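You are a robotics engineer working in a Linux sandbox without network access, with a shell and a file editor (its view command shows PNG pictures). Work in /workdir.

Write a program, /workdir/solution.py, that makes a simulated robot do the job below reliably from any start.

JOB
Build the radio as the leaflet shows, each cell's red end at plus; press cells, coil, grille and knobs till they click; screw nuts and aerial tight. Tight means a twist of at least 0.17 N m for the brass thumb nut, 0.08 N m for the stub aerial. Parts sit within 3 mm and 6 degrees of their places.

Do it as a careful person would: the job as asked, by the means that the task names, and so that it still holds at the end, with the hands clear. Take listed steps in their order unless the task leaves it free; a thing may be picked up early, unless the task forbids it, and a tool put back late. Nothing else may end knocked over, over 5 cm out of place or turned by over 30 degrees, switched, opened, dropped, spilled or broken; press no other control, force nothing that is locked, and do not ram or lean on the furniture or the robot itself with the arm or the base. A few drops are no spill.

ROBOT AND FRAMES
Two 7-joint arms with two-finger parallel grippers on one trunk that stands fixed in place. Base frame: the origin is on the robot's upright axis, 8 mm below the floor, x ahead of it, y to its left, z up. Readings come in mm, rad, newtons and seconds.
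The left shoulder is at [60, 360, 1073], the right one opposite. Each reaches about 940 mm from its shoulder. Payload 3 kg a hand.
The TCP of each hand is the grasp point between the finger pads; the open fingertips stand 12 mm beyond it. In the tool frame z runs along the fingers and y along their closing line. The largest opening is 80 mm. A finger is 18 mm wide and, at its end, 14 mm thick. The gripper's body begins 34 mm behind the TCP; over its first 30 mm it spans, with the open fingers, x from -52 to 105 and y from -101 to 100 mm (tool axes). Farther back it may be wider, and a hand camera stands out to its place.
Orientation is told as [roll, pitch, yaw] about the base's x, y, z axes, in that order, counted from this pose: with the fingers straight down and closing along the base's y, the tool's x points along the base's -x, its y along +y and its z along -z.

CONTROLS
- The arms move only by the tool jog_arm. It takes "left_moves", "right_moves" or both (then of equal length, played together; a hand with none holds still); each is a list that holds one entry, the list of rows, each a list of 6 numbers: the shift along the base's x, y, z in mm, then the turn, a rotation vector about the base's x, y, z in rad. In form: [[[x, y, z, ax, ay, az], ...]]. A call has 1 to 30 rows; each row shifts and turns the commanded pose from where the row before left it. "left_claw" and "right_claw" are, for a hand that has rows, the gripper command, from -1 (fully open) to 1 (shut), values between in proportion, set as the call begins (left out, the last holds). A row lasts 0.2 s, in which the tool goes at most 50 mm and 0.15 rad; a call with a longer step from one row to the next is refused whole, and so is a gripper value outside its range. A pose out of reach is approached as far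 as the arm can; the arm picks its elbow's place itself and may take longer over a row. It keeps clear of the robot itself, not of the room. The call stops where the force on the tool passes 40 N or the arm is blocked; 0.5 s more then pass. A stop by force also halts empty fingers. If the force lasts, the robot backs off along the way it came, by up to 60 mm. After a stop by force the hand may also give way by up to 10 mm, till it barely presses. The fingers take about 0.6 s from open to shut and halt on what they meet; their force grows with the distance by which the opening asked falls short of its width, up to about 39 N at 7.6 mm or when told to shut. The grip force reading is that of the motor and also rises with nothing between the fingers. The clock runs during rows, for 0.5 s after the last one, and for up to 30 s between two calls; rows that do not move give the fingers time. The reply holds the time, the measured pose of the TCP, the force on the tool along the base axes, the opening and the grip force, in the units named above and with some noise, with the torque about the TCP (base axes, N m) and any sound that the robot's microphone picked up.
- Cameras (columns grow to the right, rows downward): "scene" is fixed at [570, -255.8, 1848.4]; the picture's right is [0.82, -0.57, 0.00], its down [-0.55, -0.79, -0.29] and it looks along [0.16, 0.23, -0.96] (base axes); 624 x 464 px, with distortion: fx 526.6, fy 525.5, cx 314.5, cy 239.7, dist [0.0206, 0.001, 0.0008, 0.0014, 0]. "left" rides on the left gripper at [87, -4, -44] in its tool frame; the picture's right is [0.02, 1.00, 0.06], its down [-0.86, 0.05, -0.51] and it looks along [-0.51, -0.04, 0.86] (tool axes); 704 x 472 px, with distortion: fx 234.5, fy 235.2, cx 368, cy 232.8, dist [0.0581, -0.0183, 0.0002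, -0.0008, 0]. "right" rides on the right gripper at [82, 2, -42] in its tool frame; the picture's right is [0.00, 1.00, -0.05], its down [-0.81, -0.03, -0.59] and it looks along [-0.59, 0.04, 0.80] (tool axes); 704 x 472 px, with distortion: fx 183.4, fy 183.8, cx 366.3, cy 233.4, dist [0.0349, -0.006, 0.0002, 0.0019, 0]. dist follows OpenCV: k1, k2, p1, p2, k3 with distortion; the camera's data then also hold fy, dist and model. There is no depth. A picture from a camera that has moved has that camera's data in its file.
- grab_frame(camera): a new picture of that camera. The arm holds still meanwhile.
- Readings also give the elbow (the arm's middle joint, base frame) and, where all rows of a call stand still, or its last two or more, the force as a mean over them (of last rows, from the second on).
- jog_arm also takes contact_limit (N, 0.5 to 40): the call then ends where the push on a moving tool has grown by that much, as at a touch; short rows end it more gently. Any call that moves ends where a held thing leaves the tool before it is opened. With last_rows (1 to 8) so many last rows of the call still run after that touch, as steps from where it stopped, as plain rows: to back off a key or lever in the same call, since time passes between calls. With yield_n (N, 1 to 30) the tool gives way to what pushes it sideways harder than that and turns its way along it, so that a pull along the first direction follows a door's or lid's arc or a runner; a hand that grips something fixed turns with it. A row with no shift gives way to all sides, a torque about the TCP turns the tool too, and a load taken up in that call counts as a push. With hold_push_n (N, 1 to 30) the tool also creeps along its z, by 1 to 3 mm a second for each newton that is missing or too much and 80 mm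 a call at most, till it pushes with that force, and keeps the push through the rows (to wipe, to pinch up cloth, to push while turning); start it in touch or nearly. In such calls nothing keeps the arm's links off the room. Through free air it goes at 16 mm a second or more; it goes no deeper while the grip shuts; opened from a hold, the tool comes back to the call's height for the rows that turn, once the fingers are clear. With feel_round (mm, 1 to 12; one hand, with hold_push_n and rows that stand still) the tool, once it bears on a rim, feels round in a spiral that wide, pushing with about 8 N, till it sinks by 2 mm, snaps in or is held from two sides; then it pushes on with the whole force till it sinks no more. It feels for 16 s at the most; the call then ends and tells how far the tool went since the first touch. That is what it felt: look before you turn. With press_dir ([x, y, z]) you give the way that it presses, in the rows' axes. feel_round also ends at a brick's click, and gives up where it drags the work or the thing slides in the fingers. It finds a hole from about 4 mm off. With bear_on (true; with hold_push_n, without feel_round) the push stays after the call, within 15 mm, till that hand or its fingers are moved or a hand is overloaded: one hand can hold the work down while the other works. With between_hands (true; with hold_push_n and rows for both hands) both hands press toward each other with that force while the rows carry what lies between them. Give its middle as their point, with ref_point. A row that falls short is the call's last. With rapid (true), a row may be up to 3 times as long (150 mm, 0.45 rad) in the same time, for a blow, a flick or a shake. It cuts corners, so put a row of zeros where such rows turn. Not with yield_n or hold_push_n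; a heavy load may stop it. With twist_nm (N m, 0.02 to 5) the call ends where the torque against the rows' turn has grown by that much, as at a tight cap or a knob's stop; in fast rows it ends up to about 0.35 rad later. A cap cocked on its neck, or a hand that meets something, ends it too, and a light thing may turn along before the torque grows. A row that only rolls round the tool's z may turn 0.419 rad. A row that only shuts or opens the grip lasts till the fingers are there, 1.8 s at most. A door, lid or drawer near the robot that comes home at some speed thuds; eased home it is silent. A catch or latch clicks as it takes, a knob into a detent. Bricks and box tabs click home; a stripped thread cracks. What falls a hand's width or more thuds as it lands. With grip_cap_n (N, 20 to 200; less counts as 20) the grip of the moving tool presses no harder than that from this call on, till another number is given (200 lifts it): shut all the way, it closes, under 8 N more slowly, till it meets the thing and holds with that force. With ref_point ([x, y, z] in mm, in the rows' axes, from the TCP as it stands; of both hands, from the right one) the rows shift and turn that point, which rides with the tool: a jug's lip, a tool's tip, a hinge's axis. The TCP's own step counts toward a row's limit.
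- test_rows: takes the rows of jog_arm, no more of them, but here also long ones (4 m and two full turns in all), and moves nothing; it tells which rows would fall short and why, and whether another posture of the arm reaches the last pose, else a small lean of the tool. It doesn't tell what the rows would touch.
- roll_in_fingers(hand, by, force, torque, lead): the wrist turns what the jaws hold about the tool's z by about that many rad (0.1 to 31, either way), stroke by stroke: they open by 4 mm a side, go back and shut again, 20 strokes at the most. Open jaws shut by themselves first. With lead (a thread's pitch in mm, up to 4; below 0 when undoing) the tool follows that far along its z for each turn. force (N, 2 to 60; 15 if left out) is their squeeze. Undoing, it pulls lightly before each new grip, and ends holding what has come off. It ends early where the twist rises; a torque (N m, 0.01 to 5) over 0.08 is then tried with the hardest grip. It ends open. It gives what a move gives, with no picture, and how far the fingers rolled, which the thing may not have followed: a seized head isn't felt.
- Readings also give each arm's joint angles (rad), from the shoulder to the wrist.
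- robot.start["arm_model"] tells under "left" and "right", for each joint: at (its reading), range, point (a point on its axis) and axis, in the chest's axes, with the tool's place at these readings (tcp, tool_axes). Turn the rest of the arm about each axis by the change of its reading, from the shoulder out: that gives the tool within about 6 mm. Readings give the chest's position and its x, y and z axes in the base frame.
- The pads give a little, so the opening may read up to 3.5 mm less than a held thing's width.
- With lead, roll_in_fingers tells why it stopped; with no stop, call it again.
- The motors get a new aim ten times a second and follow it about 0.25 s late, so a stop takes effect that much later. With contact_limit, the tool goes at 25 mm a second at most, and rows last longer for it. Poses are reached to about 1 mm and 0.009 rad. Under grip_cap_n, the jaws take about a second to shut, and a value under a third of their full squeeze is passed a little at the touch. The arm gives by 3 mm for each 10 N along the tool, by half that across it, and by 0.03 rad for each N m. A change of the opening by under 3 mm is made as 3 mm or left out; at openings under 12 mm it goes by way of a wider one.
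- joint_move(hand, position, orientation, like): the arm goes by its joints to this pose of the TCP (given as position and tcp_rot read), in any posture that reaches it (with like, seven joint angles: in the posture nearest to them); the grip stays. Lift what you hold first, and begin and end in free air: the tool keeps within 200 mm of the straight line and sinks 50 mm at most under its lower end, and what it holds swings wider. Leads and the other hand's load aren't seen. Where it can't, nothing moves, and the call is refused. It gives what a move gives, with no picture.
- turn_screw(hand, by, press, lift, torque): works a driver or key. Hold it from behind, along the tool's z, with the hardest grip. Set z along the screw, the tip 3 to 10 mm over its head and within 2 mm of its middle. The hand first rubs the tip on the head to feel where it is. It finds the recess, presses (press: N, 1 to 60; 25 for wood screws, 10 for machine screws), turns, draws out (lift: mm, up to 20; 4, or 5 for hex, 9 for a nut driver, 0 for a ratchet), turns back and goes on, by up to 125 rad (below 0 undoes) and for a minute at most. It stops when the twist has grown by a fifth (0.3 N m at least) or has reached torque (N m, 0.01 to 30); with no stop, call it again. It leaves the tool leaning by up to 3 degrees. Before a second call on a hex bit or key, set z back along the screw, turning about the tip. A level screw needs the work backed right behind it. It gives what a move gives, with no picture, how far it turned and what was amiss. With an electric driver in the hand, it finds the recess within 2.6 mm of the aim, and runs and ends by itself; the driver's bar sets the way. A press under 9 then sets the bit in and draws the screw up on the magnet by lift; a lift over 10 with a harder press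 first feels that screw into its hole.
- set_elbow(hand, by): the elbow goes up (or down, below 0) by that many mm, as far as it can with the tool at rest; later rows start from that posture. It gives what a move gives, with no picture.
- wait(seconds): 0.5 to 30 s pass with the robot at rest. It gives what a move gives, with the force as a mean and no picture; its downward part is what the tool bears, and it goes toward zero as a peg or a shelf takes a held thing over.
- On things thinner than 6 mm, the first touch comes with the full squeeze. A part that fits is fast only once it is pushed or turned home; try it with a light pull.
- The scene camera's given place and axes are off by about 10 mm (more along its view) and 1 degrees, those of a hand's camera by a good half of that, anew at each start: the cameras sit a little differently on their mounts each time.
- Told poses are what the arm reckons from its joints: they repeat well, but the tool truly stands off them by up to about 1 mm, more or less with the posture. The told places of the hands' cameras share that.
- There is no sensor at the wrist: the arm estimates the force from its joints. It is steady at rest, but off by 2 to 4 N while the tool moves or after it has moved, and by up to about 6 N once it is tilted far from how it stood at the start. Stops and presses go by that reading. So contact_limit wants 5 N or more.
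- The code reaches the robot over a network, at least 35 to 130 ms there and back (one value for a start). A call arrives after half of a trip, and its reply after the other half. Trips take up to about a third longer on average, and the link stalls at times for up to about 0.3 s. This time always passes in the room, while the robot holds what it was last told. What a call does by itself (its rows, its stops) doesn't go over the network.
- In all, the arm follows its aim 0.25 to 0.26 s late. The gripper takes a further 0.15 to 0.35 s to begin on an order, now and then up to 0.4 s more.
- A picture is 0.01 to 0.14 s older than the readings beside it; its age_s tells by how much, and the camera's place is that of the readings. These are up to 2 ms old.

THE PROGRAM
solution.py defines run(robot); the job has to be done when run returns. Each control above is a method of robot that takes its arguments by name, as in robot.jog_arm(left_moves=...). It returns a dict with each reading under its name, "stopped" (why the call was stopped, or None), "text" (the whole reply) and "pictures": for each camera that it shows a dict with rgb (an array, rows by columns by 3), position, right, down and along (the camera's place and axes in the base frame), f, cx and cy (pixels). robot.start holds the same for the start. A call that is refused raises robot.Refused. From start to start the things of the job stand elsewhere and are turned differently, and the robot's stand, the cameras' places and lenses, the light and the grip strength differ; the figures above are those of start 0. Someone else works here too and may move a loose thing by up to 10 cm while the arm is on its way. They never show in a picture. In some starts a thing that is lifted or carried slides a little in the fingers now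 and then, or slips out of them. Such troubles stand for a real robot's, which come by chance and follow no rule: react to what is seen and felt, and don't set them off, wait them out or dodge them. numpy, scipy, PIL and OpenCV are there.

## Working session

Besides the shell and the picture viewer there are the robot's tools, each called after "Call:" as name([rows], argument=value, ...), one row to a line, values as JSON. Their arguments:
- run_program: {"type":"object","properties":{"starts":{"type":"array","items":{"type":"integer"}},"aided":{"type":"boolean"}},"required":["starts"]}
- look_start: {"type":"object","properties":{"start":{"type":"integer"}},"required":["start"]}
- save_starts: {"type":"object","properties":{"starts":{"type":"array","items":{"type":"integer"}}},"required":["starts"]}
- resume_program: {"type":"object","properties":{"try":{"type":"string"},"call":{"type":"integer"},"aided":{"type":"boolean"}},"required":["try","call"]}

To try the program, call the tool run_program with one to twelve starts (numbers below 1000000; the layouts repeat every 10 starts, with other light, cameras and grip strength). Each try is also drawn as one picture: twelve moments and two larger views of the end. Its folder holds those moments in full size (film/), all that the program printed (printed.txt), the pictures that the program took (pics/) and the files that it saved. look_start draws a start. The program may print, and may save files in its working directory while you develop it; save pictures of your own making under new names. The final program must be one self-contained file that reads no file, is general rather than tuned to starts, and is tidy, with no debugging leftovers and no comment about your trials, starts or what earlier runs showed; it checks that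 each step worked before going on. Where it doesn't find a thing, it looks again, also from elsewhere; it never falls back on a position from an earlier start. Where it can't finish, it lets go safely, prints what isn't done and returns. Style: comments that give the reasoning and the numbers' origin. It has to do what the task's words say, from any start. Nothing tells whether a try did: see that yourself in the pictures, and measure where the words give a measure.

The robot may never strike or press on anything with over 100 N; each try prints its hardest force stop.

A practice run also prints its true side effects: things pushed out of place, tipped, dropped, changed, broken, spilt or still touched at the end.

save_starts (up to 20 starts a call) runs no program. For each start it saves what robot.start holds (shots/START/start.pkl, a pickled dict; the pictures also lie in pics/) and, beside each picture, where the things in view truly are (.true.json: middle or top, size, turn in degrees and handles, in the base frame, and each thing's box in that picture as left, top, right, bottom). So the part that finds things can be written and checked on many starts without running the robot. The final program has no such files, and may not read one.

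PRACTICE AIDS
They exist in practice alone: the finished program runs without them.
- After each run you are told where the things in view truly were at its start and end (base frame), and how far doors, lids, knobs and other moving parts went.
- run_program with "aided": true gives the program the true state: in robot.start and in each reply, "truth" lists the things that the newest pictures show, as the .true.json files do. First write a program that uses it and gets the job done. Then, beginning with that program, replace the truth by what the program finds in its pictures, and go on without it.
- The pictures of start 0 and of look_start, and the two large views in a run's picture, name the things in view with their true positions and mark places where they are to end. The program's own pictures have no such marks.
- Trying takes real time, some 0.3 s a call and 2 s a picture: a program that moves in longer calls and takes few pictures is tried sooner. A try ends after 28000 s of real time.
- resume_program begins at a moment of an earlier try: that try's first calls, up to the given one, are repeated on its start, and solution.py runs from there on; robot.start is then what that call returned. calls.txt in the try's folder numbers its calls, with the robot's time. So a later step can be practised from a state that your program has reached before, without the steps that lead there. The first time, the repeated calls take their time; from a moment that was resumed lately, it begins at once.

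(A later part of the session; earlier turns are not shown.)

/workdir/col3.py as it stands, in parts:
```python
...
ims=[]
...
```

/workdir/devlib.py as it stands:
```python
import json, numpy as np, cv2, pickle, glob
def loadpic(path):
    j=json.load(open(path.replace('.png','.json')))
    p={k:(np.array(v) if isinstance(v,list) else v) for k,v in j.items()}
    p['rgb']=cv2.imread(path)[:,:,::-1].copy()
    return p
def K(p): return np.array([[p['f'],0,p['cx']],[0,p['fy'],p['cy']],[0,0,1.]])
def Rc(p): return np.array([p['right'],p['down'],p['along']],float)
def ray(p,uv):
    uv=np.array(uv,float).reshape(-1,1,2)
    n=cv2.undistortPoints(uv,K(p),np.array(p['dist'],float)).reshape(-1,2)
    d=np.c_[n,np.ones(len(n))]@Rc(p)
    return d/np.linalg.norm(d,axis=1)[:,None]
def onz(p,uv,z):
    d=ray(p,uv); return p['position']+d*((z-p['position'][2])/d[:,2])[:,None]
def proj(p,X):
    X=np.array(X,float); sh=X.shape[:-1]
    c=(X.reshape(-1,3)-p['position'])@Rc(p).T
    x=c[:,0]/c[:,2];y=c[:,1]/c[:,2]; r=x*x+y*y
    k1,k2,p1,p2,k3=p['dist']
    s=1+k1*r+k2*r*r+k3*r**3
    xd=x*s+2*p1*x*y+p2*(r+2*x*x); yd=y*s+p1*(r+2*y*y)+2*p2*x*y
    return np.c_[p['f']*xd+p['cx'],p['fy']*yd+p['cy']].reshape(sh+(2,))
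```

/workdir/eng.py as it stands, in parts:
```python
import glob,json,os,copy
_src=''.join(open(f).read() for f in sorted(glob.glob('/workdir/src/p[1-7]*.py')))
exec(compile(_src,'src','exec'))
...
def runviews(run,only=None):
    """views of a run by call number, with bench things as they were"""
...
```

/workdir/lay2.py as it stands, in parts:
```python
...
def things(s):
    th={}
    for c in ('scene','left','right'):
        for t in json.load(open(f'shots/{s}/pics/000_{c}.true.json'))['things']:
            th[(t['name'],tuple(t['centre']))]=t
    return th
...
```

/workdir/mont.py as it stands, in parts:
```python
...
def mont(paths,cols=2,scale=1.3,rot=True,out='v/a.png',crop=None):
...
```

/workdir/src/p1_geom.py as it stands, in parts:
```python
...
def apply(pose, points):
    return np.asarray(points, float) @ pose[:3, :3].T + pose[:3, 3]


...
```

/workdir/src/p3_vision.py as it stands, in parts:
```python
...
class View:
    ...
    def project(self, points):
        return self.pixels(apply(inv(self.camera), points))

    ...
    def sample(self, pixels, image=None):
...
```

Call:
resume_program(try="014_start3", call=368)

```text
start 3: the program ran to its end; ended at 538 s after 33 calls; force stops 0; side effects: radio nut is still touched; picture: runs/019_start3/film.png
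truly, at the start (base frame, mm): radio back shell middle [669.0, 46.0, 764.0], turned -90.0 degrees; red choke middle [729.0, -127.0, 749.0], turned 85.0 degrees; round radio speaker middle [776.0, 247.0, 750.0], turned -75.0 degrees; blue radio board middle [767.0, 341.0, 760.0], turned -93.0 degrees; green radio board middle [890.0, 303.0, 760.0], turned -67.0 degrees; radio front shell middle [846.0, -239.0, 757.0], turned -82.0 degrees; copper aerial coil middle [684.0, 348.0, 743.0], turned 101.0 degrees; purple laptop cell middle [556.0, 332.0, 744.0], turned -86.0 degrees; purple laptop cell middle [565.0, 135.0, 744.0], turned 80.0 degrees; brass thumb nut middle [810.0, -52.0, 743.0], turned -110.0 degrees; brass thumb nut middle [627.0, -225.0, 743.0], turned -41.0 degrees; black speaker grille middle [817.0, 184.0, 743.0], turned -64.0 degrees; red radio knob middle [634.0, -152.0, 744.0], turned -97.0 degrees; white radio knob middle [670.0, 250.0, 744.0], turned -95.0 degrees; stub aerial middle [632.0, -297.0, 770.0], turned -121.0 degrees; porcelain lamp holder middle [697.0, 588.0, 750.0], turned -142.0 degrees
truly, at the end (base frame, mm): radio back shell middle [668.0, 34.0, 764.0], turned -89.0 degrees; round radio speaker middle [667.0, 97.0, 762.0], turned -44.0 degrees; blue radio board middle [633.0, 21.0, 768.0], turned -89.0 degrees; green radio board middle [633.0, -45.0, 768.0], turned -88.0 degrees; radio front shell middle [669.0, 35.0, 773.0], turned -89.0 degrees; brass thumb nut middle [810.0, -52.0, 743.0], turned -110.0 degrees; brass thumb nut middle [615.0, 152.0, 788.0], turned -22.0 degrees; black speaker grille middle [817.0, 184.0, 743.0], turned -64.0 degrees; red radio knob middle [634.0, -152.0, 744.0], turned -97.0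 degrees; white radio knob middle [670.0, 250.0, 744.0], turned -95.0 degrees; stub aerial middle [632.0, -297.0, 770.0], turned -121.0 degrees; porcelain lamp holder middle [697.0, 588.0, 750.0], turned -142.0 degrees; leaflet middle [1051.0, 145.0, 868.0], turned -84.0 degrees; porcelain lamp holder middle [710.0, 687.0, 750.0], turned -83.0 degrees
[9] (0, 0) [-0.1 -0.2 -0.5] [-3.3 -2.1 -4.5] 17.4 [-4.7 -3.1  7.1] None | the right tool went since the first touch: [-2.7, -2.2, -0.3]
[18] (1.5, 0) [ 1.4 -0.4  1.4] [  4.7   6.3 -10.5] 13.5 [-0.8 -1.5  1.5] stopped in row 3 (right hand): it sank and bears again, or is held from two sides; the commanded pose is now the measured one | the right tool went since the first touch: [3.1, 6.6, -11.9] | stopped in row 3 (right hand): it sank and bears again, or is held from two sides; the commanded pose is now the measured one
[24] (0, -2.5) [ 0.2 -1.9  1.3] [ -5.9   4.5 -10.8] 11.3 [-1.4 -1.3  1.3] stopped in row 3 (right hand): it sank and bears again, or is held from two sides; the commanded pose is now the measured one | the right tool went since the first touch: [-6.2, 6.6, -12.1] | stopped in row 3 (right hand): it sank and bears again, or is held from two sides; the commanded pose is now the measured one
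[33] (-2, 2) [-1.4  1.4 -3.2] [ -3.7   5.  -10.7] 4.7 [-0.8 -2.4 -0.3] stopped in row 3 (right hand): it sank and bears again, or is held from two sides; the commanded pose is now the measured one | the right tool went since the first touch: [-2.4, 3.6, -7.7] | stopped in row 3 (right hand): it sank and bears again, or is held from two sides; the commanded pose is now the measured one
```

```bash
cd /workdir
python3 - <<'E'
import sys; sys.path.insert(0,'/workdir')
from eng import *; from mont import mont
V=runviews('010'); ims=[]
back=[v for v in V.values() if v.things][0].things[0].pose
g=np.stack(np.meshgrid(np.arange(-25,65,.2),np.arange(60,-10,-.2),[4.3]),-1)[:,:,0]
for n in sorted(V)[6:14]:
    v=V[n]; im=v.sample(v.project(apply(back,g.reshape(-1,3)))).reshape(*g.shape[:2],3)
    im=np.ascontiguousarray(np.clip(im[...,::-1]*1.2,0,255).astype(np.uint8)); cv2.putText(im,str(n),(3,16),0,.6,(0,255,255),2); ims.append(im)
mont(ims,4,1,rot=False)
E
```

```text
(no output)
```

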